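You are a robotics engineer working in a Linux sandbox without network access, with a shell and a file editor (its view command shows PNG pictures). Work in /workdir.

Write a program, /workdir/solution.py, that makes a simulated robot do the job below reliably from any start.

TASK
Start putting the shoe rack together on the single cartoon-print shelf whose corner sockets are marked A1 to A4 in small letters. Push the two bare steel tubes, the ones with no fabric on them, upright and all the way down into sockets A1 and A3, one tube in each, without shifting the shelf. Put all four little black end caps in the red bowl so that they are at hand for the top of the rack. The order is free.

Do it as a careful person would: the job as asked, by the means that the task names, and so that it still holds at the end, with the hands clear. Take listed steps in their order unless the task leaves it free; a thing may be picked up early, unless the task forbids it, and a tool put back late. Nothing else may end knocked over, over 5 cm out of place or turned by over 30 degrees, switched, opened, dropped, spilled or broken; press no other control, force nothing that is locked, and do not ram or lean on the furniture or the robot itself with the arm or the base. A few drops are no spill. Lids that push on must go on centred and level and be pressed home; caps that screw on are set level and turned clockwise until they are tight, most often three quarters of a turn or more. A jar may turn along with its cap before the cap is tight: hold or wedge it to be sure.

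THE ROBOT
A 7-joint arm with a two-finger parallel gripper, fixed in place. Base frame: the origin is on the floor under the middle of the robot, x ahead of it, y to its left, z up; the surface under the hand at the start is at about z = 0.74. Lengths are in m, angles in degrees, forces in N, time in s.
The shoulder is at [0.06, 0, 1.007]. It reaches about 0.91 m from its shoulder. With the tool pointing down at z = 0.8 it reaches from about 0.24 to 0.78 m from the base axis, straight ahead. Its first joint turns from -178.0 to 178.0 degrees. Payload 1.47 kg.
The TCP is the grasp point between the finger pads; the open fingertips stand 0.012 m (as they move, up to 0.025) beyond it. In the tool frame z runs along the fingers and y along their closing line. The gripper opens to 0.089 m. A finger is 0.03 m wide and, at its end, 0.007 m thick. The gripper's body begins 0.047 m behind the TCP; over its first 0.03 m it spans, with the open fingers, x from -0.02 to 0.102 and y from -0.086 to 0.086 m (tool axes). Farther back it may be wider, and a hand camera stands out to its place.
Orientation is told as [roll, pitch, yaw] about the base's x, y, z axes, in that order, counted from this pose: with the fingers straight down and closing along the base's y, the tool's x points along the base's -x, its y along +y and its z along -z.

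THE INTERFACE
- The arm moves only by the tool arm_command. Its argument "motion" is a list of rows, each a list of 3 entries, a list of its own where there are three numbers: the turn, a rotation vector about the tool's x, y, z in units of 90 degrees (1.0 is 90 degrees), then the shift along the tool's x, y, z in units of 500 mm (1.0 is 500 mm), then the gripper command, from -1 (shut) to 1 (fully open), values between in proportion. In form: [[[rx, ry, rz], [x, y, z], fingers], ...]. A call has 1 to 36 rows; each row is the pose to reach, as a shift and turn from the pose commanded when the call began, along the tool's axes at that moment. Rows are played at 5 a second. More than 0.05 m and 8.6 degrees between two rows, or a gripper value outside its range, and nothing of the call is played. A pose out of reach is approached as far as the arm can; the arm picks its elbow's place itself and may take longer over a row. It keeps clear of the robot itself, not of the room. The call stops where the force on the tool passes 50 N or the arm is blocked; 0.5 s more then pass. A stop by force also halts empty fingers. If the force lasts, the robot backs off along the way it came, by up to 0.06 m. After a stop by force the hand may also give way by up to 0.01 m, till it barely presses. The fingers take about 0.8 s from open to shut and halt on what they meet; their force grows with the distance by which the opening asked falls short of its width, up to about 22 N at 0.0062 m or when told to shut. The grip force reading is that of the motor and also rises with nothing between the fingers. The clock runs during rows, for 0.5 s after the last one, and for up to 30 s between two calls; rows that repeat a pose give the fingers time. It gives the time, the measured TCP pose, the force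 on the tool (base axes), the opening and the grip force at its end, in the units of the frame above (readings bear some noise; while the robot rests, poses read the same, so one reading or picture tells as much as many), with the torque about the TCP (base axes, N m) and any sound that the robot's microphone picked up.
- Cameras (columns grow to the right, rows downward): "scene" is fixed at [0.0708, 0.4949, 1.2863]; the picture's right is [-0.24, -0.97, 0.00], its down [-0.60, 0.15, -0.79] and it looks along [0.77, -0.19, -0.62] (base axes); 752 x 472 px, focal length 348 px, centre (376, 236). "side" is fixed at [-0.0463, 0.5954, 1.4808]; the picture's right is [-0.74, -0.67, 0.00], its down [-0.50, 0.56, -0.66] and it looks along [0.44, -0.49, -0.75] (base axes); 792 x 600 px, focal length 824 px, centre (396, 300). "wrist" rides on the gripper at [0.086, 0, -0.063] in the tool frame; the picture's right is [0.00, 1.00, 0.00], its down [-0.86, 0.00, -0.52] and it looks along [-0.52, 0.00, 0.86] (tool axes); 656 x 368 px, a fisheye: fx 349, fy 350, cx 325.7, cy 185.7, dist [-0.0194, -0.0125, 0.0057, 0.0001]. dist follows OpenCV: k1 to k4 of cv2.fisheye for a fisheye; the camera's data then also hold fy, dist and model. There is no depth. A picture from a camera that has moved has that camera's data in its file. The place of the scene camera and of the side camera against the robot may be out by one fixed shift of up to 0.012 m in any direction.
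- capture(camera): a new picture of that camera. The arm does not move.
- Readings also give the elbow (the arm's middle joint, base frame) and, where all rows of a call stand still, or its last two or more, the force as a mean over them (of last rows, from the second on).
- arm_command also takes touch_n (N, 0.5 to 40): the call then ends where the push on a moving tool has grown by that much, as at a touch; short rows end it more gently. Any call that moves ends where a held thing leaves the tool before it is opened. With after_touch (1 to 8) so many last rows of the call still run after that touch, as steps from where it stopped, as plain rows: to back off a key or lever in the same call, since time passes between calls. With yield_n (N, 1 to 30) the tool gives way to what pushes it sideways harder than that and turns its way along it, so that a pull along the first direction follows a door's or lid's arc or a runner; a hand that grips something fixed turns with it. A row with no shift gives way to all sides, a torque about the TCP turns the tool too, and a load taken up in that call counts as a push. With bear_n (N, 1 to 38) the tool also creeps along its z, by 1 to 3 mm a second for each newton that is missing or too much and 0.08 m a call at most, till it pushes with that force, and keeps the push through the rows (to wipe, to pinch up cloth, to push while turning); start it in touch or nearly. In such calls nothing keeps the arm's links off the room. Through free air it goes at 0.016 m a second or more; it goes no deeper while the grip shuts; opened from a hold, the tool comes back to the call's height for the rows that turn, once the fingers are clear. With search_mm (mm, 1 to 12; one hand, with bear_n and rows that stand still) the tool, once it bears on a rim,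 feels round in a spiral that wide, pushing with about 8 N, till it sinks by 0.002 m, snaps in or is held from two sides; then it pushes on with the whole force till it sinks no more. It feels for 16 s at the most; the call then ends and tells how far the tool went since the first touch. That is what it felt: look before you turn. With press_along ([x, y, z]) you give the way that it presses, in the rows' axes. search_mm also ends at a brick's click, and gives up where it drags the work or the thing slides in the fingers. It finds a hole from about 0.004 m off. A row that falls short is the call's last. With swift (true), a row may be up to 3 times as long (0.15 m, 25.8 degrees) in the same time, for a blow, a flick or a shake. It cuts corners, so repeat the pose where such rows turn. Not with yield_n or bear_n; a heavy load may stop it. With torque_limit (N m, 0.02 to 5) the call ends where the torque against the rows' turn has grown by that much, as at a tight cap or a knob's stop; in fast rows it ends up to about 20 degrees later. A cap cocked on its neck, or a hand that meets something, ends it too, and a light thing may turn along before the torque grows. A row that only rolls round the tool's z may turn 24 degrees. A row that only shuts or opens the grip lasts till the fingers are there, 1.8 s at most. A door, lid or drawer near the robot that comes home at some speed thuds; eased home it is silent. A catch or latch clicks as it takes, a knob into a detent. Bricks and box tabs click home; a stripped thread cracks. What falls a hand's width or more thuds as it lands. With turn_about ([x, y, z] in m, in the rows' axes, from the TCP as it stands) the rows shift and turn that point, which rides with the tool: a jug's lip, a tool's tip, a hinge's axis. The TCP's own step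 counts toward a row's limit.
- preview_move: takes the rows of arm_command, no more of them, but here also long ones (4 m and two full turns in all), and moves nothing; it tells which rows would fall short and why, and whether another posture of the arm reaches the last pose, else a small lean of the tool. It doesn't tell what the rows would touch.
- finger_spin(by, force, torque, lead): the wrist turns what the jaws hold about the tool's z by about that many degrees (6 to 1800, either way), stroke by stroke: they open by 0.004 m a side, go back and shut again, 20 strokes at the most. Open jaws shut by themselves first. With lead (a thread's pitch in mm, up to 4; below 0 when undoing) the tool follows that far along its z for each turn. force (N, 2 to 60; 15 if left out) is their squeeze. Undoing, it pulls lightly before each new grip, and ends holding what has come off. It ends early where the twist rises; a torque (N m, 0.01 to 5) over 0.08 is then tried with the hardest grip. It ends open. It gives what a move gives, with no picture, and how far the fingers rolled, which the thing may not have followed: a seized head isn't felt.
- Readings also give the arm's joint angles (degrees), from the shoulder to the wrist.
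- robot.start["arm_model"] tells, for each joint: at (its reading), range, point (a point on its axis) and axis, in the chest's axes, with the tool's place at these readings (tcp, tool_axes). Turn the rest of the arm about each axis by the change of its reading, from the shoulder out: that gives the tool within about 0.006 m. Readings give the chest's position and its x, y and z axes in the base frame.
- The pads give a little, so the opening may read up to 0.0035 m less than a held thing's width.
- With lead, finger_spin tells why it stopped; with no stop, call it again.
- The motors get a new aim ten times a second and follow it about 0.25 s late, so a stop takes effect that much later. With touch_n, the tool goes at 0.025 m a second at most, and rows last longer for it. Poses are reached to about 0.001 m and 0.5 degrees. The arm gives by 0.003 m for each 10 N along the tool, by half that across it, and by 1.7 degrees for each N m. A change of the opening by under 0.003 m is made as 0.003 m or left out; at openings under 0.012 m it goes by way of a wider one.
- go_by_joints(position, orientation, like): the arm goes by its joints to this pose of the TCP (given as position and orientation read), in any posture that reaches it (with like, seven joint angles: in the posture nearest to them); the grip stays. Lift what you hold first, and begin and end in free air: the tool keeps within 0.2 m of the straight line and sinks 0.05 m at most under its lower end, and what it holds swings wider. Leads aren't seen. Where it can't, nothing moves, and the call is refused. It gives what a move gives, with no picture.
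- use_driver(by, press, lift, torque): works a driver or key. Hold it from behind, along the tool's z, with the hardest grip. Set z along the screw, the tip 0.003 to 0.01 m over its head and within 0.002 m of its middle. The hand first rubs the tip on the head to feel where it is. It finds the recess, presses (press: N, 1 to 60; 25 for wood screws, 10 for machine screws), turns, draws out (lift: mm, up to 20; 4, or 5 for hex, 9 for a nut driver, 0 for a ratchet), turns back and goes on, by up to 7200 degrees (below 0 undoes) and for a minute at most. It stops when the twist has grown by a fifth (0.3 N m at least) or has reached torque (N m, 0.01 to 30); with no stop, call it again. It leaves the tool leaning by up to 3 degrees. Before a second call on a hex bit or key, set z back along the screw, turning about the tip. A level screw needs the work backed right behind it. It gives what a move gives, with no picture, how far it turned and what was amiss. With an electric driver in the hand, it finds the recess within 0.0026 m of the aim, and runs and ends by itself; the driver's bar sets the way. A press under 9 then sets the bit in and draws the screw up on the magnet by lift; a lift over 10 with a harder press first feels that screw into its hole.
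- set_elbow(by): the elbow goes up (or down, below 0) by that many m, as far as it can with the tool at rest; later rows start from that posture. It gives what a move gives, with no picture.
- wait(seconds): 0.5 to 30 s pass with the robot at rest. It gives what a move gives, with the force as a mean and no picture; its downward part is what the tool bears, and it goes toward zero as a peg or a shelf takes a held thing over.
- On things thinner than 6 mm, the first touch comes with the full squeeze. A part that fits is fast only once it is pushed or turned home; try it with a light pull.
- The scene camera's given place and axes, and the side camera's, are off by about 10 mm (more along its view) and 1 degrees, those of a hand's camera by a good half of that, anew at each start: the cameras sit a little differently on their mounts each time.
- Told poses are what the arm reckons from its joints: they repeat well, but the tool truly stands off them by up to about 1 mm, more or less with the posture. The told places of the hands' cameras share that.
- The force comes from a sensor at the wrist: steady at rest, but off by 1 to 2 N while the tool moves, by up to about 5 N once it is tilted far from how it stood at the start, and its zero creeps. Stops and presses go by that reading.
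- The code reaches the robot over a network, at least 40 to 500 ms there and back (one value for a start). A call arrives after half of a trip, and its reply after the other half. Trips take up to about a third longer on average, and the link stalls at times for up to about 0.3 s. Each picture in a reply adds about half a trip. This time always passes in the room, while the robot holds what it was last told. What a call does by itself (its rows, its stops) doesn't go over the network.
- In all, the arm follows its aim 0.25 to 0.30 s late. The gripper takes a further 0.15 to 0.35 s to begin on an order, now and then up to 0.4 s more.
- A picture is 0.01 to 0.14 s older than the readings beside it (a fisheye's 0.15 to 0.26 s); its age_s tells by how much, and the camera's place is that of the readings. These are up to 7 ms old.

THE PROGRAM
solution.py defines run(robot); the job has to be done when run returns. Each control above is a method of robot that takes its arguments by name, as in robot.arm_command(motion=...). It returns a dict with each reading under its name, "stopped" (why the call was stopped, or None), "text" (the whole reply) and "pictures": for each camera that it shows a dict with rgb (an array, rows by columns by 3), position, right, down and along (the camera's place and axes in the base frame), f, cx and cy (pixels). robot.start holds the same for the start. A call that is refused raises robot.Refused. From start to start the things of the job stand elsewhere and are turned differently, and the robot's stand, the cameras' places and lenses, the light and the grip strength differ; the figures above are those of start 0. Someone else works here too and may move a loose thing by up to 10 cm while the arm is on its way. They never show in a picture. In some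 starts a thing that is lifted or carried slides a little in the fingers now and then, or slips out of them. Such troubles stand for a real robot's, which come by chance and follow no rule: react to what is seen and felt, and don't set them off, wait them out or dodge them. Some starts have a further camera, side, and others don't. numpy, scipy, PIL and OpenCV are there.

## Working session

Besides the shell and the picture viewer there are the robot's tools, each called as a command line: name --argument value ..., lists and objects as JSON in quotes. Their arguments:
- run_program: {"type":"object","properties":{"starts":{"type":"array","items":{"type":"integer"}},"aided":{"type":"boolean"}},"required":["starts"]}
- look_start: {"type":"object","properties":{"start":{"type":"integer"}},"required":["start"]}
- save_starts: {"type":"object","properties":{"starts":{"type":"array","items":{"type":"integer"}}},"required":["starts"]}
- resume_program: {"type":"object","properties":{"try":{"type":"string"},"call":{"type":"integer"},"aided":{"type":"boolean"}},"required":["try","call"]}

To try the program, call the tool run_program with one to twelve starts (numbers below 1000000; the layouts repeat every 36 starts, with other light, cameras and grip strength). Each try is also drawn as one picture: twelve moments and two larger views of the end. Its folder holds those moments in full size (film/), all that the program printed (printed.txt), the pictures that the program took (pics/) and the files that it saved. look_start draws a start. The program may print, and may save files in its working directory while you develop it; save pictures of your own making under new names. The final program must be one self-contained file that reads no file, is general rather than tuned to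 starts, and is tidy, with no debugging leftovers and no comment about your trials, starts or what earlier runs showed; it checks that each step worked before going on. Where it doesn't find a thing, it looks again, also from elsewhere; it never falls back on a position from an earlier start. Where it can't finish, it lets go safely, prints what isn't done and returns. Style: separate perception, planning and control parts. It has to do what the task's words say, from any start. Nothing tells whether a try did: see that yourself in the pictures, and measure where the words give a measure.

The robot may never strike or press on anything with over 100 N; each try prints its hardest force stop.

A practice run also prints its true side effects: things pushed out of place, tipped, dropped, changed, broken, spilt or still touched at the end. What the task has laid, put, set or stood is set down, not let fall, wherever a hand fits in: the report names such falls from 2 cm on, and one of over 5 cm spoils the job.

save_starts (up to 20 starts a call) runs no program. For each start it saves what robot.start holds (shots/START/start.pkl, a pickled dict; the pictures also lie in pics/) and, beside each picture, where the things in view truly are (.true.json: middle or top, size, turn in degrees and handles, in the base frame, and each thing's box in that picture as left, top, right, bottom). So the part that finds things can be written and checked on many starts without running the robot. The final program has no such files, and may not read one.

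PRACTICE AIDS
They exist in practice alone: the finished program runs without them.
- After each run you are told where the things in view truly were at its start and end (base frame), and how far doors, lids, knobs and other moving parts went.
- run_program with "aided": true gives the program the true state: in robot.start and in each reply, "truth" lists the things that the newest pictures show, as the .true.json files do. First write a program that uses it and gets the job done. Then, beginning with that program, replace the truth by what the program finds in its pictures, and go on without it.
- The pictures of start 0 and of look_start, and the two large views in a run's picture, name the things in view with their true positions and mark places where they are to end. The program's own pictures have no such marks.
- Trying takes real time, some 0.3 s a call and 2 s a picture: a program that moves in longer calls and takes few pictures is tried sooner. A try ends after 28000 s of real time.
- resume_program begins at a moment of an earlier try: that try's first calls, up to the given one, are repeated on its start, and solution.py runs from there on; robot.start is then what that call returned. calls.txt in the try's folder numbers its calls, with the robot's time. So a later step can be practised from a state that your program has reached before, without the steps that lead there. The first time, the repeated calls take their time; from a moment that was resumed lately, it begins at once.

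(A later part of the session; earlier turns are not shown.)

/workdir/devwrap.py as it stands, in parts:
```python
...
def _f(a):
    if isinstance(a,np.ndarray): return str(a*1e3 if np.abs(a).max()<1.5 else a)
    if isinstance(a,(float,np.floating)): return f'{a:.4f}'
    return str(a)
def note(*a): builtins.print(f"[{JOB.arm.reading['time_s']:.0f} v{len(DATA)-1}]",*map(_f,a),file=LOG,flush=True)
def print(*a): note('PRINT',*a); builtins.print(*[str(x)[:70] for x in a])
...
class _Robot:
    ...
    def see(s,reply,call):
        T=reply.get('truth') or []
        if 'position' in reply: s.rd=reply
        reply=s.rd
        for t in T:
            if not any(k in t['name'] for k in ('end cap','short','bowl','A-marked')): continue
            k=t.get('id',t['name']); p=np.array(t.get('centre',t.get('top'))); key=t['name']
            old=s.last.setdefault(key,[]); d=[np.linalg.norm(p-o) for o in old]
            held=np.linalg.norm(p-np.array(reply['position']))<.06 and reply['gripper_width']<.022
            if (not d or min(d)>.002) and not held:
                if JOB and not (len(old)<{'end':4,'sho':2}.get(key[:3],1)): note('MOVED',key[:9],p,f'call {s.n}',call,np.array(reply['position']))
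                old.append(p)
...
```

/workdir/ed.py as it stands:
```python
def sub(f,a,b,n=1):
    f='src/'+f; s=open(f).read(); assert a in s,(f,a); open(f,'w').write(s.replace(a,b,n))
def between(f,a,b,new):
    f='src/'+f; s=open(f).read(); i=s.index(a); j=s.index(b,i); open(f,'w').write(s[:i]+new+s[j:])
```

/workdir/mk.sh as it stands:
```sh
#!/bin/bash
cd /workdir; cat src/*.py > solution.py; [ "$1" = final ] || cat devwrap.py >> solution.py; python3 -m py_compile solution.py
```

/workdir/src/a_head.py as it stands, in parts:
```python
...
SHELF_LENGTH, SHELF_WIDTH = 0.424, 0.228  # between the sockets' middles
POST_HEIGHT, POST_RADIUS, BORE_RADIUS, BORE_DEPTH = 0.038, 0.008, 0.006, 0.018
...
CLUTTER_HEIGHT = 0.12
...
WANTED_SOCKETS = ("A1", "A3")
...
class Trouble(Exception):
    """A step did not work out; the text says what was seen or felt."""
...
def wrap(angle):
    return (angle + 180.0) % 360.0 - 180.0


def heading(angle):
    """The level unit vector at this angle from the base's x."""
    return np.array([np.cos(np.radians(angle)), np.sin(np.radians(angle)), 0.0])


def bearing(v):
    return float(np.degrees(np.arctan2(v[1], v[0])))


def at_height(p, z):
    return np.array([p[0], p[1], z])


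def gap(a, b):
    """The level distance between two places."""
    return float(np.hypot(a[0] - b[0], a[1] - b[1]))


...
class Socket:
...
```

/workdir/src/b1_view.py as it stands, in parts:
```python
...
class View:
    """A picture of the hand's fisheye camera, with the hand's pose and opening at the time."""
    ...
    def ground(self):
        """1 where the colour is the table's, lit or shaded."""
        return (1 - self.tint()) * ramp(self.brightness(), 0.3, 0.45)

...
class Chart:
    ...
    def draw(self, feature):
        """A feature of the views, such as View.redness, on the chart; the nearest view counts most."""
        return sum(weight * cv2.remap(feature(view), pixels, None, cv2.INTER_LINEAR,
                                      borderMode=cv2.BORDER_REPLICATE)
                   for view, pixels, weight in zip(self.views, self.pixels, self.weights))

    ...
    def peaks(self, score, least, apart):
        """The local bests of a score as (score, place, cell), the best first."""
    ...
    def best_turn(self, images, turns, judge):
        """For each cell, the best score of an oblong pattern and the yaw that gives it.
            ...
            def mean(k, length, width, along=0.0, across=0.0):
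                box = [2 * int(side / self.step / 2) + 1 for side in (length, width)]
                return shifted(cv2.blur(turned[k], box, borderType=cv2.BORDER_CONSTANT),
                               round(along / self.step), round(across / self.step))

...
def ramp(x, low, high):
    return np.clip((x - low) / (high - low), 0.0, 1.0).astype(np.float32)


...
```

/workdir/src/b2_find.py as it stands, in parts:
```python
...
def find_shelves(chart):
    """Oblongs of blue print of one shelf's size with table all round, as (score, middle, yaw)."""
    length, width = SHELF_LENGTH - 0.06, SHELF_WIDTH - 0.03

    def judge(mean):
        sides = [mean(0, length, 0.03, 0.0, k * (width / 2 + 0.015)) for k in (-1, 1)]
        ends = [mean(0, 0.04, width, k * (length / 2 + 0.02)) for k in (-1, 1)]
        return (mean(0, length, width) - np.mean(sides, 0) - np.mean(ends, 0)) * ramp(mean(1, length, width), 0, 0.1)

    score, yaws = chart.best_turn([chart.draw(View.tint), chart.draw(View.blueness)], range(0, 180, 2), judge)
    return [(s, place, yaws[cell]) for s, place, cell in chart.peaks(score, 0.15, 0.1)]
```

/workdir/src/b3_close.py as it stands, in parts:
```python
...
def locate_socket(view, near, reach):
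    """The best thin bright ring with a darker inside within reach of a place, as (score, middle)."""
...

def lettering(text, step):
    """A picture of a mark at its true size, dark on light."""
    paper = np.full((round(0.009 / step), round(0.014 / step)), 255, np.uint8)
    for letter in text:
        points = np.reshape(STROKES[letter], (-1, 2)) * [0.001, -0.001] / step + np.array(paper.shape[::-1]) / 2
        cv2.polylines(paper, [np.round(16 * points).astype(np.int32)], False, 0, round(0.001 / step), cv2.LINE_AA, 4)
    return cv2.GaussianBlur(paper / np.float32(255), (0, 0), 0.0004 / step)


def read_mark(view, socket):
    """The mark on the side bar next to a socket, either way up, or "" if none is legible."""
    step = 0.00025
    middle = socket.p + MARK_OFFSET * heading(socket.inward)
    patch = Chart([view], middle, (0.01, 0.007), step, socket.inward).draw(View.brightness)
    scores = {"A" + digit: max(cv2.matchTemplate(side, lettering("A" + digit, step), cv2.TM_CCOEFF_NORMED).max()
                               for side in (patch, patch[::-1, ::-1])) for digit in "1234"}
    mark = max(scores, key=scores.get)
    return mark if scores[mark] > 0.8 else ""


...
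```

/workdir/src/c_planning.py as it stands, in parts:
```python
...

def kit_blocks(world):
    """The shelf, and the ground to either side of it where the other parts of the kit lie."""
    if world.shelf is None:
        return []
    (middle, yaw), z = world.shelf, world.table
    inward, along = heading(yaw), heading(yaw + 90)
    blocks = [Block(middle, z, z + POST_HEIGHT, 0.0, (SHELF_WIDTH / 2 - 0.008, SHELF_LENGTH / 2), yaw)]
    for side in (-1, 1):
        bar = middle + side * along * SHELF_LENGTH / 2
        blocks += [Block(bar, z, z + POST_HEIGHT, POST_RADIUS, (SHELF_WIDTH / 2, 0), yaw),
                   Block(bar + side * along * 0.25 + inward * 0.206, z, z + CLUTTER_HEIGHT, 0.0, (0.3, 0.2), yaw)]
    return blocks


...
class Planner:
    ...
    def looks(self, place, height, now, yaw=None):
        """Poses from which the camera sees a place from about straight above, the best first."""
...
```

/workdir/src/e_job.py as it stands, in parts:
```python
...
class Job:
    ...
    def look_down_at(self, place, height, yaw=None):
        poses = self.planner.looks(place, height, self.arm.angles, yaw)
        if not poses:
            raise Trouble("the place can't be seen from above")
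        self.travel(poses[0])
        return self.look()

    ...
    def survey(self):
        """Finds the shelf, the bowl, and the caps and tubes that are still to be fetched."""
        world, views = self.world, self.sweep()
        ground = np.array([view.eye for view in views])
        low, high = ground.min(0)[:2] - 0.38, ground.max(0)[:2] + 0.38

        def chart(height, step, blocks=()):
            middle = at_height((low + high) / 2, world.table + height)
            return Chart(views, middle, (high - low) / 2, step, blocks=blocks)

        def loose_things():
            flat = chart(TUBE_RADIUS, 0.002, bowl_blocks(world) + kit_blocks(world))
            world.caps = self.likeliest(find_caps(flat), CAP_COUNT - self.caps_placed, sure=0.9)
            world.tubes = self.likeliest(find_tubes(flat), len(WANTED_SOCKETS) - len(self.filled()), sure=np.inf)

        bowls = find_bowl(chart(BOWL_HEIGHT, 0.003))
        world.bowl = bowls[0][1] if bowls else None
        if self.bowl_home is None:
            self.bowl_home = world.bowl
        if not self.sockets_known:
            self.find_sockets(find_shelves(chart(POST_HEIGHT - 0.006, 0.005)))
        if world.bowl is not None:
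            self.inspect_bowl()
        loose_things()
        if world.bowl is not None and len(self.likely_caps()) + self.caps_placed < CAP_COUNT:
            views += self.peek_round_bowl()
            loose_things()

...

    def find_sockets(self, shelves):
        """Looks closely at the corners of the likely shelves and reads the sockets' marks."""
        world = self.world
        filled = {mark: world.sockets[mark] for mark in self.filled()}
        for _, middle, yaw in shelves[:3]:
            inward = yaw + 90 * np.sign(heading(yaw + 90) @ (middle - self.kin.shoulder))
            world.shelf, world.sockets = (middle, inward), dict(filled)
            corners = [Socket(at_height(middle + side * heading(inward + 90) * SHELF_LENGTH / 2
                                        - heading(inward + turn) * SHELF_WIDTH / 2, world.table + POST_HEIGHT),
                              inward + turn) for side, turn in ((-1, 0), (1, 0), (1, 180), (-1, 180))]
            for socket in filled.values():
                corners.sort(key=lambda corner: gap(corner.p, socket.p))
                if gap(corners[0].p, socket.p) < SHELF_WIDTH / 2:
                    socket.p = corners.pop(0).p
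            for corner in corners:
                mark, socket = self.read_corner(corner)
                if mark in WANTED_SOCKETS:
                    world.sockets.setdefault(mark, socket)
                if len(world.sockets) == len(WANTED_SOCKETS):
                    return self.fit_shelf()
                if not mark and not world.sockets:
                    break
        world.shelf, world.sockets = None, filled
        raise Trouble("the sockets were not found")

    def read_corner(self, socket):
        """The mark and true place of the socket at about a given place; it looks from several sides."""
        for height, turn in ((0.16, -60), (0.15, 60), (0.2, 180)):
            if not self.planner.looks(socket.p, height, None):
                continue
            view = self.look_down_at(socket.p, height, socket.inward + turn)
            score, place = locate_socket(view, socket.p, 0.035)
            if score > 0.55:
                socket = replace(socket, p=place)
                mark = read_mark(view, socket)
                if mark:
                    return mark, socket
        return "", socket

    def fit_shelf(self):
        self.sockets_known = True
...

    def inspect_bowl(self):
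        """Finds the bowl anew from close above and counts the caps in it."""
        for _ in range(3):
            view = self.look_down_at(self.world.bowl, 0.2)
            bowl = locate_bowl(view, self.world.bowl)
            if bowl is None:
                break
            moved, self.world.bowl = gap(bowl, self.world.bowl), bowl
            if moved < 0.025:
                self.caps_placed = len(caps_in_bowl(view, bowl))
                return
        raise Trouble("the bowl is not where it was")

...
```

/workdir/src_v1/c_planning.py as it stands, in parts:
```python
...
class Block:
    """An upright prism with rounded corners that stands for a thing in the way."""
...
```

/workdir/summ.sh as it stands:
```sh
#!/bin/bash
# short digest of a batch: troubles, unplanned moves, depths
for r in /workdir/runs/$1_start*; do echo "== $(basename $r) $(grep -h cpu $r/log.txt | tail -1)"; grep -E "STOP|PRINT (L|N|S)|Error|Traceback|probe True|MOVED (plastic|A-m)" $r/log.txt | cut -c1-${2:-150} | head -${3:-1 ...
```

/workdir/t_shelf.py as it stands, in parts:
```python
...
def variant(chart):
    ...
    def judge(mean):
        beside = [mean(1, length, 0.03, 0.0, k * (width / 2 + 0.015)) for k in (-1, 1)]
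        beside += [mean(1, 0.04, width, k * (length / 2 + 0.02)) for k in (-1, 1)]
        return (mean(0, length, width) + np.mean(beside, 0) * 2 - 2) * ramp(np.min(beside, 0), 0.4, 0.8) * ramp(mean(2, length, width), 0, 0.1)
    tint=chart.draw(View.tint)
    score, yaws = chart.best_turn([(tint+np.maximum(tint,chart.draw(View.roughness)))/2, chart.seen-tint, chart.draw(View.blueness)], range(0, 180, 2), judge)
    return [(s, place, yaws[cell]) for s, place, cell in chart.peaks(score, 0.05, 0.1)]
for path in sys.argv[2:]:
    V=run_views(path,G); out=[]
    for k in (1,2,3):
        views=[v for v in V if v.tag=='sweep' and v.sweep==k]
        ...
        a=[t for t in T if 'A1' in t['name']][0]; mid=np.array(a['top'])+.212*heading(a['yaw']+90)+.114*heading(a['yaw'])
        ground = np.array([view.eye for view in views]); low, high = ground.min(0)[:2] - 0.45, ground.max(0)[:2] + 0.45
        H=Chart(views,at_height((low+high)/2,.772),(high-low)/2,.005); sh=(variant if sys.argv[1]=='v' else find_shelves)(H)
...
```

```bash
cd /workdir; python3 - <<'E'
from ed import *
between('b2_find.py','''        sides = [mean(0, length, 0.03''','''    return [(s, place, yaws[cell]) for''','''        beside = [mean(1, length, 0.03, 0.0, k * (width / 2 + 0.015)) for k in (-1, 1)]
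        beside += [mean(1, 0.04, width, k * (length / 2 + 0.02)) for k in (-1, 1)]
        contrast = mean(0, length, width) - 2 * (1 - np.mean(beside, 0))
        return contrast * ramp(np.min(beside, 0), 0.4, 0.8) * ramp(mean(2, length, width), 0.0, 0.1)

    tint = chart.draw(View.tint)
    images = [(tint + np.maximum(tint, chart.draw(View.roughness))) / 2, chart.seen - tint, chart.draw(View.blueness)]
    score, yaws = chart.best_turn(images, range(0, 180, 2), judge)
''')
sub('b2_find.py',"chart.peaks(score, 0.15, 0.1)","chart.peaks(score, 0.1, 0.1)")
f='c_planning.py'
sub(f,'''    """The shelf, and the ground to either side of it where the other parts of the kit lie."""
    if world.shelf is None:
        return []
''','''    """The shelf, and the ground to either side of it where the other parts of the kit lie.

    Till the shelf is known, these may lie anywhere.
    """
    if world.shelf is None:
        return [Block(np.zeros(3), world.table, world.table + CLUTTER_HEIGHT, 2.0)]
''')
f='b3_close.py'
sub(f,'''def lettering(text, step):
    """A picture of a mark at its true size, dark on light."""''','''def lettering(text, step, blur):
    """A picture of a mark at its true size, dark on light."""''')
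sub(f,"0.0004 / step","blur / step")
between(f,"    scores = {\"A\" + digit","    mark = max(scores",'''    blur = 0.9 * np.linalg.norm(middle - view.eye) / view.lens[0, 0]
    scores = {mark: max(cv2.matchTemplate(side, lettering(mark, step, blur), cv2.TM_CCOEFF_NORMED).max()
                        for side in (patch, patch[::-1, ::-1])) for mark in ("A1", "A2", "A3", "A4")}
    note(scores)
''')
sub(f,"(0.01, 0.007), step","(0.011, 0.008), step")
f='e_job.py'
sub(f,"ground.min(0)[:2] - 0.38, ground.max(0)[:2] + 0.38","ground.min(0)[:2] - 0.45, ground.max(0)[:2] + 0.45")
between(f,"    def find_sockets","    def inspect_bowl",'''    def find_sockets(self, shelves):
        """Reads the marks at the corners of the likely shelves till both wanted sockets are known."""
        world = self.world
        filled = {mark: world.sockets[mark] for mark in self.filled()}
        for _, middle, yaw in shelves[:3]:
            inward = yaw + 90 * np.sign(heading(yaw + 90) @ (middle - self.kin.shoulder))
            world.shelf, world.sockets = None, dict(filled)
            corners = shelf_corners(at_height(middle, world.table + POST_HEIGHT), inward)
            for socket in filled.values():
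                corners.sort(key=lambda corner: gap(corner.p, socket.p))
                if gap(corners[0].p, socket.p) < SHELF_WIDTH / 2:
                    socket.p = corners.pop(0).p
            for corner in corners:
                mark, socket = self.read_corner(corner)
                if mark:
                    world.shelf = (middle, inward)
                if mark in WANTED_SOCKETS:
                    world.sockets.setdefault(mark, socket)
                if len(world.sockets) == len(WANTED_SOCKETS):
                    return self.fit_shelf()
        world.shelf, world.sockets = None, filled
        raise Trouble("the sockets were not found")

    def read_corner(self, socket):
        """The mark and true place of the socket at about a given place; it looks from several sides."""
        for height, turn in ((0.225, -60), (0.16, 60), (0.23, 60), (0.23, 180)):
            if not self.planner.looks(socket.p, height, None):
                continue
            view = self.look_down_at(socket.p, height, socket.inward + turn)
            score, place = locate_socket(view, socket.p, 0.05)
            if score < 0.3:
                break
            mark = read_mark(view, replace(socket, p=place))
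            if mark:
                return mark, replace(socket, p=place)
        return "", socket

    def fit_shelf(self):
        self.sockets_known = True
        a, b = self.world.sockets.values()
        if abs(gap(a.p, b.p) - SHELF_LENGTH) < 0.015:
            across = bearing(b.p - a.p) + 90
            a.inward = b.inward = across + 180 * (abs(wrap(across - a.inward)) > 90)
            self.world.shelf = ((a.p + b.p + SHELF_WIDTH * heading(a.inward)) / 2, a.inward)

''')
sub('c_planning.py',"def kit_blocks(world):",'''def shelf_corners(middle, inward):
    """Where a shelf's sockets are, the near ones first."""
    return [Socket(middle + (side * SHELF_LENGTH * heading(inward + 90) - SHELF_WIDTH * heading(inward + turn)) / 2,
                   inward + turn) for turn in (0, 180) for side in (-1, 1)]


def kit_blocks(world):''')
s=open('devwrap.py').read()
s=s.replace("('end cap','short','bowl','A-marked')","('end cap','short','bowl','-marked')")
s=s.replace("    return str(a)\n","    if isinstance(a,dict): return ' '.join(f'{k}:{v:.2f}' for k,v in a.items())\n    return str(a)\n")
open('devwrap.py','w').write(s)
E
sed -i 's/MOVED (plastic|A-m)/MOVED (plastic|[B-D]-m)/' summ.sh
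grep -vE "locate_bowl|caps_in_bowl|camera_off" runs/024_start17/log.txt | cut -c1-170 | sed -n '7,14p'; grep -B7 -A4 "450 v46. PRINT" runs/024_start17/log.txt | cut -c1-170;  grep -B22 -A2 "602 v67. PRINT" runs/024_start17/log.txt | cut -c1-170
```

```text
[79 v10] locate_cap [-1.  0.  0.] err [-1.3  1.2]
[82 v11] locate_cap [0. 1. 0.] err [-1.3  2.2]
[88 v11] touch 1.5000 True from 0.7852 to 0.7647 F [0.1, 0.1, 0.7] w 0.0340
[106 v12] touch 1.5000 True from 0.7977 to 0.7731 F [0.1, 0.0, 0.6] w 0.0105
[110 v13] MOVED end cap [ 483. -117.  752.] call 72 arm_command [ 483.3 -114.6  837.9]
[120 v14] locate_cap [-1. -1.  0.] err [-1.3  0.2]
[124 v15] locate_cap [-1.  0.  0.] err [-2.3  0.2]
[124 v15] MOVED end cap [352. 332. 748.] call 82 arm_command [403.1 301.1 785.7]
[405 v43] top before -0.0018 -20
[410 v43] touch 18.0000 True from 0.9483 to 0.9476 F [0.1, -0.2, 2.9] w 0.0000
[410 v43] top after -0.0025
[429 v44] locate_tube [2.5 9.1 0. ] -5.5000 err [205.4  18.2]
[440 v45] locate_tube [-0.2 -9.   0. ] -0.5000 err [205.3   9.2]
[444 v46] locate_tube [-0.3  5.7  0. ] 0.0000 err [205.   14.9]
[447 v46] touch 1.5000 True from 0.7809 to 0.7682 F [-1.1, 2.4, 3.7] w 0.0321
[450 v46] PRINT Looking again, as the fingers shut to 0.0000 m.
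[492 v53] camera_offset [-1.5 -7.4  4.2]
[502 v54] locate_bowl [-1.5  1.5  0. ] err [0.1 2.4]
[502 v54] caps_in_bowl 4 [-11.2  14.   18.2  14.   16.8 -12.6 -11.9 -14. ]
[502 v54] likeliest 0 [(0.33, [630, -422]), (0.29, [306, 252])]
[523 v55] locate_tube [-12.6  -8.7   0. ] 7.0000 err [-15.1  -3.9]
[527 v56] locate_tube [ 1.  -0.9  0. ] -8.0000 err [-14.1  -4.8]
[530 v57] locate_tube [-1.7  0.3  0. ] 1.0000 err [-15.8  -4.5]
[533 v58] locate_tube [8.6 1.1 0. ] 6.0000 err [-7.2 -3.5]
[537 v58] touch 1.5000 True from 0.7812 to 0.7681 F [-1.5, -0.5, 0.9] w 0.0316
[550 v59] locate_socket 0.8184 [-2.4 -1.5  0. ] err [-1.1  1.1]
[559 v62] sight_tip 0.4688 [335.6  88. ] [341.7  75.3]
[568 v62] touch 1.0000 True from 0.8856 to 0.8586 F [0.7, 1.0, 1.6] w 0.0100
[569 v63] point_at_level [52.7 -3.2 61.3] -58.7103 c [-17.8   0.3  18.5] true c [-18.1  -0.5  16.1] tilt 90 foot 0.778
[573 v64] locate_socket 0.7551 [-1.8  0.6  0. ] err [-2.9  1.7]
[578 v64] touch 2.0000 True from 0.8583 to 0.8504 F [0.6, 1.5, 3.3] w 0.0100
[578 v64] probe False 0.0044
[580 v64] touch 12.0000 True from 0.8504 to 0.8497 F [0.3, 1.9, 3.3] w 0.0100
[580 v64] push 0.0050 3.3000
[580 v64] MOVED short ste [633. 458. 842.] call 371 arm_command [646.8  50.5 837.2]
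[580 v64] MOVED A-marked  [765. 257. 759.] call 371 arm_command [646.8  50.5 837.2]
[582 v64] touch 8.7000 False from 0.8497 to 0.8372 F [0.4, 1.7, 2.4] w 0.0100
[582 v64] push 0.0177 2.4000
[593 v67] sight_tip 0.5211 [337.5 113.8] [335.5  89. ]
[596 v67] MOVED short ste [634. 460. 842.] call 383 arm_command [679.2  53.5 832. ]
[596 v67] MOVED A-marked  [765. 259. 759.] call 383 arm_command [679.2  53.5 832. ]
[602 v67] touch 1.0000 False from 0.8604 to 0.8320 F [0.7, 1.5, 1.9] w 0.0100
[602 v67] PRINT Looking again, as the tube did not meet the side bar.
[618 v67] touch 2.0000 True from 0.8342 to 0.7695 F [-1.0, -0.2, 1.5] w 0.0100
[661 v74] camera_offset [-2.1 -7.3  4.8]
```

```bash
cd /workdir; ls; wc -l src/*; cat mk.sh summ.sh
```

```text
__pycache__
_a.py
aided_job.py
ba.py
collect_job.py
dev.py
devwrap.py
ed.py
lib.py
log.txt
mk.sh
pics
runs
scen_bowl.py
sheet.py
shots
solution.py
src
src_v1
start0
summ.sh
t_bowl.py
t_shelf.py
t_survey.py
tab.py
view
  161 src/a_head.py
  213 src/b1_view.py
   54 src/b2_find.py
  111 src/b3_close.py
  349 src/c_planning.py
  115 src/d_control.py
  507 src/e_job.py
 1510 total
#!/bin/bash
cd /workdir; cat src/*.py > solution.py; [ "$1" = final ] || cat devwrap.py >> solution.py; python3 -m py_compile solution.py
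#!/bin/bash
# short digest of a batch: troubles, unplanned moves, depths
for r in /workdir/runs/$1_start*; do echo "== $(basename $r) $(grep -h cpu $r/log.txt | tail -1)"; grep -E "STOP|PRINT (L|N|S)|Error|Traceback|probe True|MOVED (plastic|[B-D]-m)" $r/log.txt | cut -c1-${2:-150} | head -${3:-12}; grep -E "top (before|after)" $r/log.txt | awk '{printf "%s ",$5}'; echo; done
```

```bash
cd /workdir; cat src/a_head.py src/b1_view.py src/b2_find.py
```

```text
"""Stand two steel tubes in sockets A1 and A3 of a shelf and put four end caps in a bowl.

Lengths are in metres, angles in degrees, forces in newtons; places are in the base frame.
The file has four parts: perception, planning, control, and the job that joins them.
"""
from dataclasses import dataclass, field, replace

import cv2
import numpy as np
from scipy import ndimage
from scipy.optimize import least_squares
from scipy.spatial.transform import Rotation

# The things of the job.
TABLE_GUESS = 0.74
TUBE_LENGTH, TUBE_RADIUS = 0.165, 0.005
CAP_HEIGHT, CAP_RADIUS, STEM_RADIUS, FLANGE_HEIGHT = 0.017, 0.008, 0.005, 0.003
BOWL_HEIGHT, BOWL_RADIUS, BOWL_FLOOR, BOWL_FLOOR_RADIUS = 0.048, 0.067, 0.004, 0.040
SHELF_LENGTH, SHELF_WIDTH = 0.424, 0.228  # between the sockets' middles
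POST_HEIGHT, POST_RADIUS, BORE_RADIUS, BORE_DEPTH = 0.038, 0.008, 0.006, 0.018
MARK_OFFSET = 0.019  # from a socket's middle to its mark's
STROKES = {  # the marks' letters as lines through x, y pairs, in millimetres
    "A": (-5.4, -2.8, -3.1, 3.0, -0.7, -2.8, -1.4, -1.1, -4.6, -1.1),
    "1": (1.3, 1.9, 3.1, 3.0, 3.1, -2.6, 1.3, -2.6, 5.0, -2.6),
    "2": (1.1, 1.9, 1.6, 2.7, 2.7, 3.0, 3.8, 2.7, 4.3, 1.7, 3.8, 0.5, 1.6, -1.4, 1.1, -2.6, 4.7, -2.6),
    "3": (1.1, 1.9, 1.6, 2.7, 2.7, 3.0, 3.8, 2.7, 4.3, 1.7, 3.8, 0.6, 2.5, 0.1, 3.9, -0.3, 4.5, -1.3,
          4.0, -2.4, 2.8, -2.8, 1.6, -2.4, 1.0, -1.6),
    "4": (3.8, -2.8, 3.8, 3.0, 0.9, -1.3, 5.0, -1.3),
}
CAP_ROOM = 0.087  # the fingers reach no cap that is nearer to the bowl's middle
BOWL_LEEWAY = 0.04  # how far from its first place the bowl may be left
CLUTTER_HEIGHT = 0.12
CAP_COUNT = 4
WANTED_SOCKETS = ("A1", "A3")

# The hand.
FULL_OPENING = 0.089
FINGER_REACH, FINGER_HALF_WIDTH = 0.025, 0.015  # nearly shut fingers, from the TCP
OPEN_FINGERTIP = np.array([0.013, 0.0496, 0.0124])  # the corner that the camera sees, in the tool frame
TUBE_GRIP = np.array([-0.012, 0.0, 0.022])  # where a held tube's axis passes the pads
CAMERA = np.array([0.086, 0.0, -0.063])
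SIGHT_RANGE = 0.75  # farther off, the camera no longer shows small things
LOOK_PITCH = 20.0  # at this pitch the part of the picture that the fingers leave free faces down
TUBE_PITCH = 45.0  # the hand leans this much to take a tube, and as much the other way to stand it

UP = np.array([0.0, 0.0, 1.0])
TOOL_DOWN = np.diag([-1.0, 1.0, -1.0])


class Trouble(Exception):
    """A step did not work out; the text says what was seen or felt."""


def unit(v):
    return v / np.linalg.norm(v, axis=-1, keepdims=True)


def wrap(angle):
    return (angle + 180.0) % 360.0 - 180.0


def heading(angle):
    """The level unit vector at this angle from the base's x."""
    return np.array([np.cos(np.radians(angle)), np.sin(np.radians(angle)), 0.0])


def bearing(v):
    return float(np.degrees(np.arctan2(v[1], v[0])))


def at_height(p, z):
    return np.array([p[0], p[1], z])


def gap(a, b):
    """The level distance between two places."""
    return float(np.hypot(a[0] - b[0], a[1] - b[1]))


def tool_axes(orientation):
    return Rotation.from_euler("xyz", orientation, degrees=True).as_matrix() @ TOOL_DOWN


@dataclass(frozen=True)
class Pose:
    """A pose of the hand with a level closing line. A positive pitch raises the camera's side."""
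    p: np.ndarray
    yaw: float
    pitch: float = 0.0

    @property
    def R(self):
        return tool_axes([0.0, self.pitch, self.yaw])

    @staticmethod
    def placing(point, place, yaw, pitch):
        """The pose that brings a point of the tool frame to a place."""
        return Pose(place - tool_axes([0.0, pitch, yaw]) @ point, yaw, pitch)

    def shifted(self, by):
        return replace(self, p=self.p + by)

    def raised(self, by):
        return self.shifted(by * UP)


@dataclass
class Block:
    """An upright prism with rounded corners that stands for a thing in the way."""
    p: np.ndarray
    bottom: float
    top: float
    radius: float = 0.0
    half: tuple = (0.0, 0.0)
    yaw: float = 0.0

    def distance(self, points):
        d = points - self.p
        a = np.maximum(np.abs(d @ heading(self.yaw)) - self.half[0], 0.0)
        b = np.maximum(np.abs(d @ heading(self.yaw + 90)) - self.half[1], 0.0)
        level = np.hypot(a, b) - self.radius
        rise = np.maximum(points[..., 2] - self.top, self.bottom - points[..., 2])
        return (np.hypot(np.maximum(level, 0.0), np.maximum(rise, 0.0))
                + np.minimum(np.maximum(level, rise), 0.0))

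    def sight_gap(self, places, eyes):
        """By how much the lines from places to eyes above them pass by its top."""
        return self.distance(places + (eyes - places) * (self.top - places[..., 2:]) / (eyes - places)[..., 2:])


@dataclass(eq=False)
class Cap:
    p: np.ndarray  # its middle
    score: float  # how much it looks like one


@dataclass(eq=False)
class Tube:
    p: np.ndarray  # its middle
    yaw: float
    score: float


@dataclass(eq=False)
class Socket:
    p: np.ndarray  # the middle of its rim
    inward: float  # the bearing of the side bar that runs from it
    filled: bool = False
    home: bool = False  # whether its tube was measured to be all the way down


@dataclass
class World:
    """What is known of the table and the things on it."""
    table: float = TABLE_GUESS
    bowl: np.ndarray = None  # the middle of its rim
    caps: list = field(default_factory=list)  # those outside the bowl
    tubes: list = field(default_factory=list)  # those that lie about
    shelf: tuple = None  # its middle and the bearing of its side bars
    sockets: dict = field(default_factory=dict)  # by their marks


# ------------------------------------------------------------------------------------------------
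# Perception
# ------------------------------------------------------------------------------------------------

@dataclass
class Calibration:
    """What the program finds out about the hand's camera."""
    offset: np.ndarray = field(default_factory=lambda: np.zeros(3))  # from its told place, tool frame
    table_colour: np.ndarray = field(default_factory=lambda: np.full(3, 180.0))


class View:
    """A picture of the hand's fisheye camera, with the hand's pose and opening at the time."""

    def __init__(self, picture, hand_p, hand_R, opening, calibration):
        self.raw = picture["rgb"]
        self.hand_p, self.hand_R, self.opening = hand_p, hand_R, opening
        self.calibration = calibration
        self.told = np.array(picture["position"])
        self.axes = np.column_stack([picture["right"], picture["down"], picture["along"]])
        self.lens = np.array([[picture["f"], 0, picture["cx"]], [0, picture["fy"], picture["cy"]], [0, 0, 1]])
        self.dist = np.array(picture["dist"], float)

    @property
    def eye(self):
        return self.told + self.hand_R @ self.calibration.offset

    def from_tool(self, points):
        return self.hand_p + points @ self.hand_R.T

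    def to_tool(self, places):
        return (places - self.hand_p) @ self.hand_R

    def project(self, places):
        local = (places - self.eye) @ self.axes
        radius = np.hypot(local[..., 0], local[..., 1]) + 1e-12
        angle = np.arctan2(radius, local[..., 2])
        bent = angle * (1 + angle ** 2 * np.polyval(self.dist[::-1], angle ** 2))
        return local[..., :2] * (bent / radius)[..., None] * np.diag(self.lens)[:2] + self.lens[:2, 2]

    def rays(self, pixels):
        pixels = np.asarray(pixels, float)
        flat = cv2.fisheye.undistortPoints(pixels.reshape(-1, 1, 2), self.lens, self.dist)[:, 0]
        rays = unit(np.column_stack([flat, np.ones(len(flat))]) @ self.axes.T)
        return rays.reshape(*pixels.shape[:-1], 3)

    def free(self):
        """A mask of the pixels that the fingers don't hide."""
        mask = np.ones(self.raw.shape[:2], np.uint8)
        reach = finger_reach(self.opening) + 0.001
        for side in (-1, 1):
            corners = [(x, side * (self.opening / 2 + y), z) for x in (-0.017, 0.015)
                       for y, z in ((-0.001, reach), (0.01, reach), (-0.001, -0.03), (0.025, -0.03))]
            hull = cv2.convexHull(self.project(self.from_tool(np.array(corners))).astype(np.int32))
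            cv2.fillConvexPoly(mask, hull, 0)
        return mask

    def colours(self, blur=0.8):
        """The picture with the table's colour made white."""
        return cv2.GaussianBlur((self.raw / self.calibration.table_colour).astype(np.float32), (0, 0), blur)

    def brightness(self):
        return self.colours(0.5).mean(2)

    def tint(self):
        colours = self.colours()
        return ramp(np.ptp(colours, axis=2) / (colours.max(2) + 0.05), 0.11, 0.2)

    def redness(self):
        red, green, blue = cv2.split(self.colours())
        return ramp((red - np.maximum(green, blue)) / (red + 0.05), 0.25, 0.45)

    def blueness(self):
        red, _, blue = cv2.split(self.colours())
        return ramp((blue - red) / (blue + 0.2), 0.08, 0.2)

    def slopes(self):
        """The change of brightness from pixel to pixel, as a share of the brightness about."""
        grey = self.colours(0.7).mean(2)
        level = cv2.GaussianBlur(grey, (0, 0), 6) + 0.15
        return np.dstack([cv2.Sobel(grey, -1, 1 - k, k) / (8 * level) for k in (0, 1)])

    def roughness(self):
        """1 at fine detail, 0 on plain surfaces and soft shadows."""
        slope = cv2.GaussianBlur(np.linalg.norm(self.slopes(), axis=2), (0, 0), 0.8)
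        grain = np.percentile(slope, 25)
        return ramp(slope, 2 * grain + 0.005, 2 * grain + 0.03)

    def ground(self):
        """1 where the colour is the table's, lit or shaded."""
        return (1 - self.tint()) * ramp(self.brightness(), 0.3, 0.45)

    def bareness(self):
        return self.ground() * (1 - self.roughness())


class Chart:
    """Views redrawn to scale on a level plane; columns run along the yaw, rows to its right.

    What the fingers or the given blocks hide in one view is taken from the others.
    """

    def __init__(self, views, middle, half, step, yaw=0.0, blocks=()):
        self.views, self.middle, self.step, self.yaw = views, middle, step, yaw
        self.basis = step * np.array([heading(yaw), heading(yaw - 90)])
        self.centre = np.round(np.array(half) / step)
        self.places = self.place(np.dstack(np.meshgrid(*(np.arange(2 * n + 1) for n in self.centre))))
        self.pixels = [view.project(self.places).astype(np.float32) for view in views]
        weights = np.zeros((len(views), *self.places.shape[:2]))
        for weight, view, pixels in zip(weights, views, self.pixels):
            distance = np.linalg.norm(self.places - view.eye, axis=2)
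            shown = (cv2.remap(view.free(), pixels, None, cv2.INTER_NEAREST) > 0) & (distance < SIGHT_RANGE)
            for block in blocks:
                shown[shown] = block.sight_gap(self.places[shown], view.eye) > 0.002
            weight[shown] = distance[shown] ** -14
        self.seen = weights.any(0).astype(np.float32)
        self.weights = (weights / (weights.sum(0) + 1e-12)).astype(np.float32)

    def place(self, cell):
        return self.middle + (np.asarray(cell) - self.centre) @ self.basis

    def draw(self, feature):
        """A feature of the views, such as View.redness, on the chart; the nearest view counts most."""
        return sum(weight * cv2.remap(feature(view), pixels, None, cv2.INTER_LINEAR,
                                      borderMode=cv2.BORDER_REPLICATE)
                   for view, pixels, weight in zip(self.views, self.pixels, self.weights))

    def ring(self, image, inner, outer):
        """The mean of an image in a ring round each cell."""
        n = int(outer / self.step) + 1
        radius = np.hypot(*np.mgrid[-n:n + 1, -n:n + 1])
        kernel = np.clip(np.minimum(radius - inner / self.step + 1, outer / self.step - radius + 0.5), 0, 1)
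        return cv2.filter2D(image, -1, kernel / kernel.sum(), borderType=cv2.BORDER_CONSTANT)

    def around(self, image, radius, count=16):
        """For each cell, the image's values at a radius in so many directions."""
        return np.array([shifted(image, *(radius / self.step * heading(angle)[:2]))
                         for angle in np.arange(count) * 360 / count])

    def peaks(self, score, least, apart):
        """The local bests of a score as (score, place, cell), the best first."""
        size = 2 * int(apart / self.step) + 1
        cells = np.argwhere((score >= least) & (score == ndimage.maximum_filter(score, size)))
        found = []
        for cell in sorted(map(tuple, cells), key=lambda cell: -score[cell]):
            if all(gap(self.places[cell], place) > apart for _, place, _ in found):
                found.append((float(score[cell]), self.places[cell], cell))
        return found

    def best_turn(self, images, turns, judge):
        """For each cell, the best score of an oblong pattern and the yaw that gives it.

        judge(mean) scores the pattern; mean(k, length, width, along, across) is the mean of
        image k in a box that lies so far from the cell along the pattern and across it.
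        """
        rows, columns = self.seen.shape
        best, yaws = np.full((rows, columns), -np.inf), np.zeros((rows, columns))
        for turn in turns:
            matrix = cv2.getRotationMatrix2D(tuple(self.centre), -float(turn), 1.0)
            extent = np.ceil(np.abs(matrix[:, :2]) @ self.centre)
            matrix[:, 2] += extent - self.centre
            turned = [cv2.warpAffine(image, matrix, (2 * extent + 1).astype(int)) for image in images]

            def mean(k, length, width, along=0.0, across=0.0):
                box = [2 * int(side / self.step / 2) + 1 for side in (length, width)]
                return shifted(cv2.blur(turned[k], box, borderType=cv2.BORDER_CONSTANT),
                               round(along / self.step), round(across / self.step))

            score = cv2.warpAffine(judge(mean), matrix, (columns, rows),
                                   flags=cv2.INTER_LINEAR | cv2.WARP_INVERSE_MAP)
            yaws[score > best] = self.yaw + turn
            best = np.maximum(best, score)
        return best, yaws


def ramp(x, low, high):
    return np.clip((x - low) / (high - low), 0.0, 1.0).astype(np.float32)


def shifted(image, right, down):
    """Each cell gets the value that lies so many cells to its right and below it."""
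    return cv2.warpAffine(image, np.array([[1.0, 0, -right], [0, 1.0, -down]]), image.shape[::-1])


def finger_reach(opening):
    """How far the fingertips stand beyond the TCP; they swing back as they open."""
    return float(np.interp(opening, [0.03, 0.045, FULL_OPENING], [FINGER_REACH, 0.0237, 0.0124]))


def table_colour(views):
    """The colour of the bright, plain parts of the views."""
    plain = np.vstack([view.raw[view.roughness() < 0.1] for view in views]).astype(float)
    return np.median(plain[plain.sum(1) >= np.percentile(plain.sum(1), 70)], 0)


def camera_offset(views):
    """The camera's offset from its told place, by where the open fingertips show in the views."""
    bright = np.max([view.colours().max(2) for view in views], 0)
    parts = ndimage.label(bright < 0.45)[0]
    view, normal, moment = views[0], np.zeros((3, 3)), np.zeros(3)
    for side, foot in zip((-1, 1), np.array_split(parts[-5], 2)):
        if not foot.any():
            raise Trouble("the fingers don't show in the pictures")
        rows, columns = np.nonzero(parts == np.bincount(foot[foot > 0]).argmax())
        ray = view.rays([columns[rows <= rows.min() + 4].mean(), rows.min()])
        across = np.eye(3) - np.outer(ray, ray)
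        normal += across
        moment += across @ view.from_tool(OPEN_FINGERTIP * [1, side, 1])
    offset = view.hand_R.T @ (np.linalg.solve(normal, moment) - view.told)
    if np.linalg.norm(offset) > 0.03:
        raise Trouble("the fingers don't show where they belong")
    return offset


def find_caps(chart):
    """Small black spots with bare table round most of them."""
    bright = chart.draw(View.brightness)
    inner = chart.ring(bright + 1 - chart.seen, 0.0, 0.0055) + 0.03
    contrast = ramp(chart.around(chart.ring(bright, 0.0, 0.002), 0.016) / inner, 1.4, 2.6)
    bare = chart.around(chart.ring(chart.draw(View.bareness), 0.0, 0.003), 0.02)
    shown = np.maximum(chart.around(chart.seen, 0.018).mean(0), 0.6)
    score = (contrast * (0.3 + 0.7 * bare)).mean(0) / shown * ramp(bare.mean(0), 0.1, 0.3)
    dark = chart.seen * (1 - ramp(bright, 0.25, 0.55))
    centred = chart.ring(dark, 0.0, CAP_RADIUS + 0.001) - chart.ring(dark, CAP_RADIUS + 0.001, 0.014)
    return [Cap(place, float(score[cell])) for _, place, cell in chart.peaks(centred * (score > 0.25), 0.1, 0.014)]


def find_tubes(chart):
    """Strips of fine detail of a tube's size, with bare table beside them."""
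    length, width = TUBE_LENGTH, 0.014

    def judge(mean):
        thirds = np.array([mean(0, length / 3, width, k * length / 3) for k in (-1, 0, 1)])
        ends = np.array([mean(0, 0.03, width, k * (length / 2 + 0.02)) for k in (-1, 1)])
        flanks = np.array([mean(1, length, 0.01, 0.0, k * 0.02) for k in (-1, 1)])
        strip = (thirds.min(0) + thirds.mean(0)) / 2 - ends.mean(0)
        return strip * (flanks.max(0) + flanks.mean(0)) / 2 * (1 - ramp(mean(2, length, 0.02), 0.03, 0.1))

    images = [chart.draw(View.roughness) + 0.5 * (1 - chart.seen), chart.draw(View.bareness),
              chart.draw(View.blueness)]
    score, yaws = chart.best_turn(images, range(0, 180, 3), judge)
    return [Tube(place, yaws[cell], s) for s, place, cell in chart.peaks(score, 0.1, 0.014)]


def find_bowl(chart):
    """Red discs of the bowl's size as (score, middle), on a chart at the rim's height."""
    red = chart.seen * (2 * chart.draw(View.redness) - 1)
    edge = chart.ring(red, BOWL_RADIUS - 0.007, BOWL_RADIUS) - chart.ring(red, BOWL_RADIUS, BOWL_RADIUS + 0.007)
    score = edge / 2 * (chart.ring(red, 0.0, BOWL_RADIUS) > 0.1)
    return [(s, place) for s, place, _ in chart.peaks(score, 0.15, BOWL_RADIUS)]


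def find_shelves(chart):
    """Oblongs of blue print of one shelf's size with table all round, as (score, middle, yaw)."""
    length, width = SHELF_LENGTH - 0.06, SHELF_WIDTH - 0.03

    def judge(mean):
        beside = [mean(1, length, 0.03, 0.0, k * (width / 2 + 0.015)) for k in (-1, 1)]
        beside += [mean(1, 0.04, width, k * (length / 2 + 0.02)) for k in (-1, 1)]
        contrast = mean(0, length, width) - 2 * (1 - np.mean(beside, 0))
        return contrast * ramp(np.min(beside, 0), 0.4, 0.8) * ramp(mean(2, length, width), 0.0, 0.1)

    tint = chart.draw(View.tint)
    images = [(tint + np.maximum(tint, chart.draw(View.roughness))) / 2, chart.seen - tint, chart.draw(View.blueness)]
    score, yaws = chart.best_turn(images, range(0, 180, 2), judge)
    return [(s, place, yaws[cell]) for s, place, cell in chart.peaks(score, 0.1, 0.1)]
```

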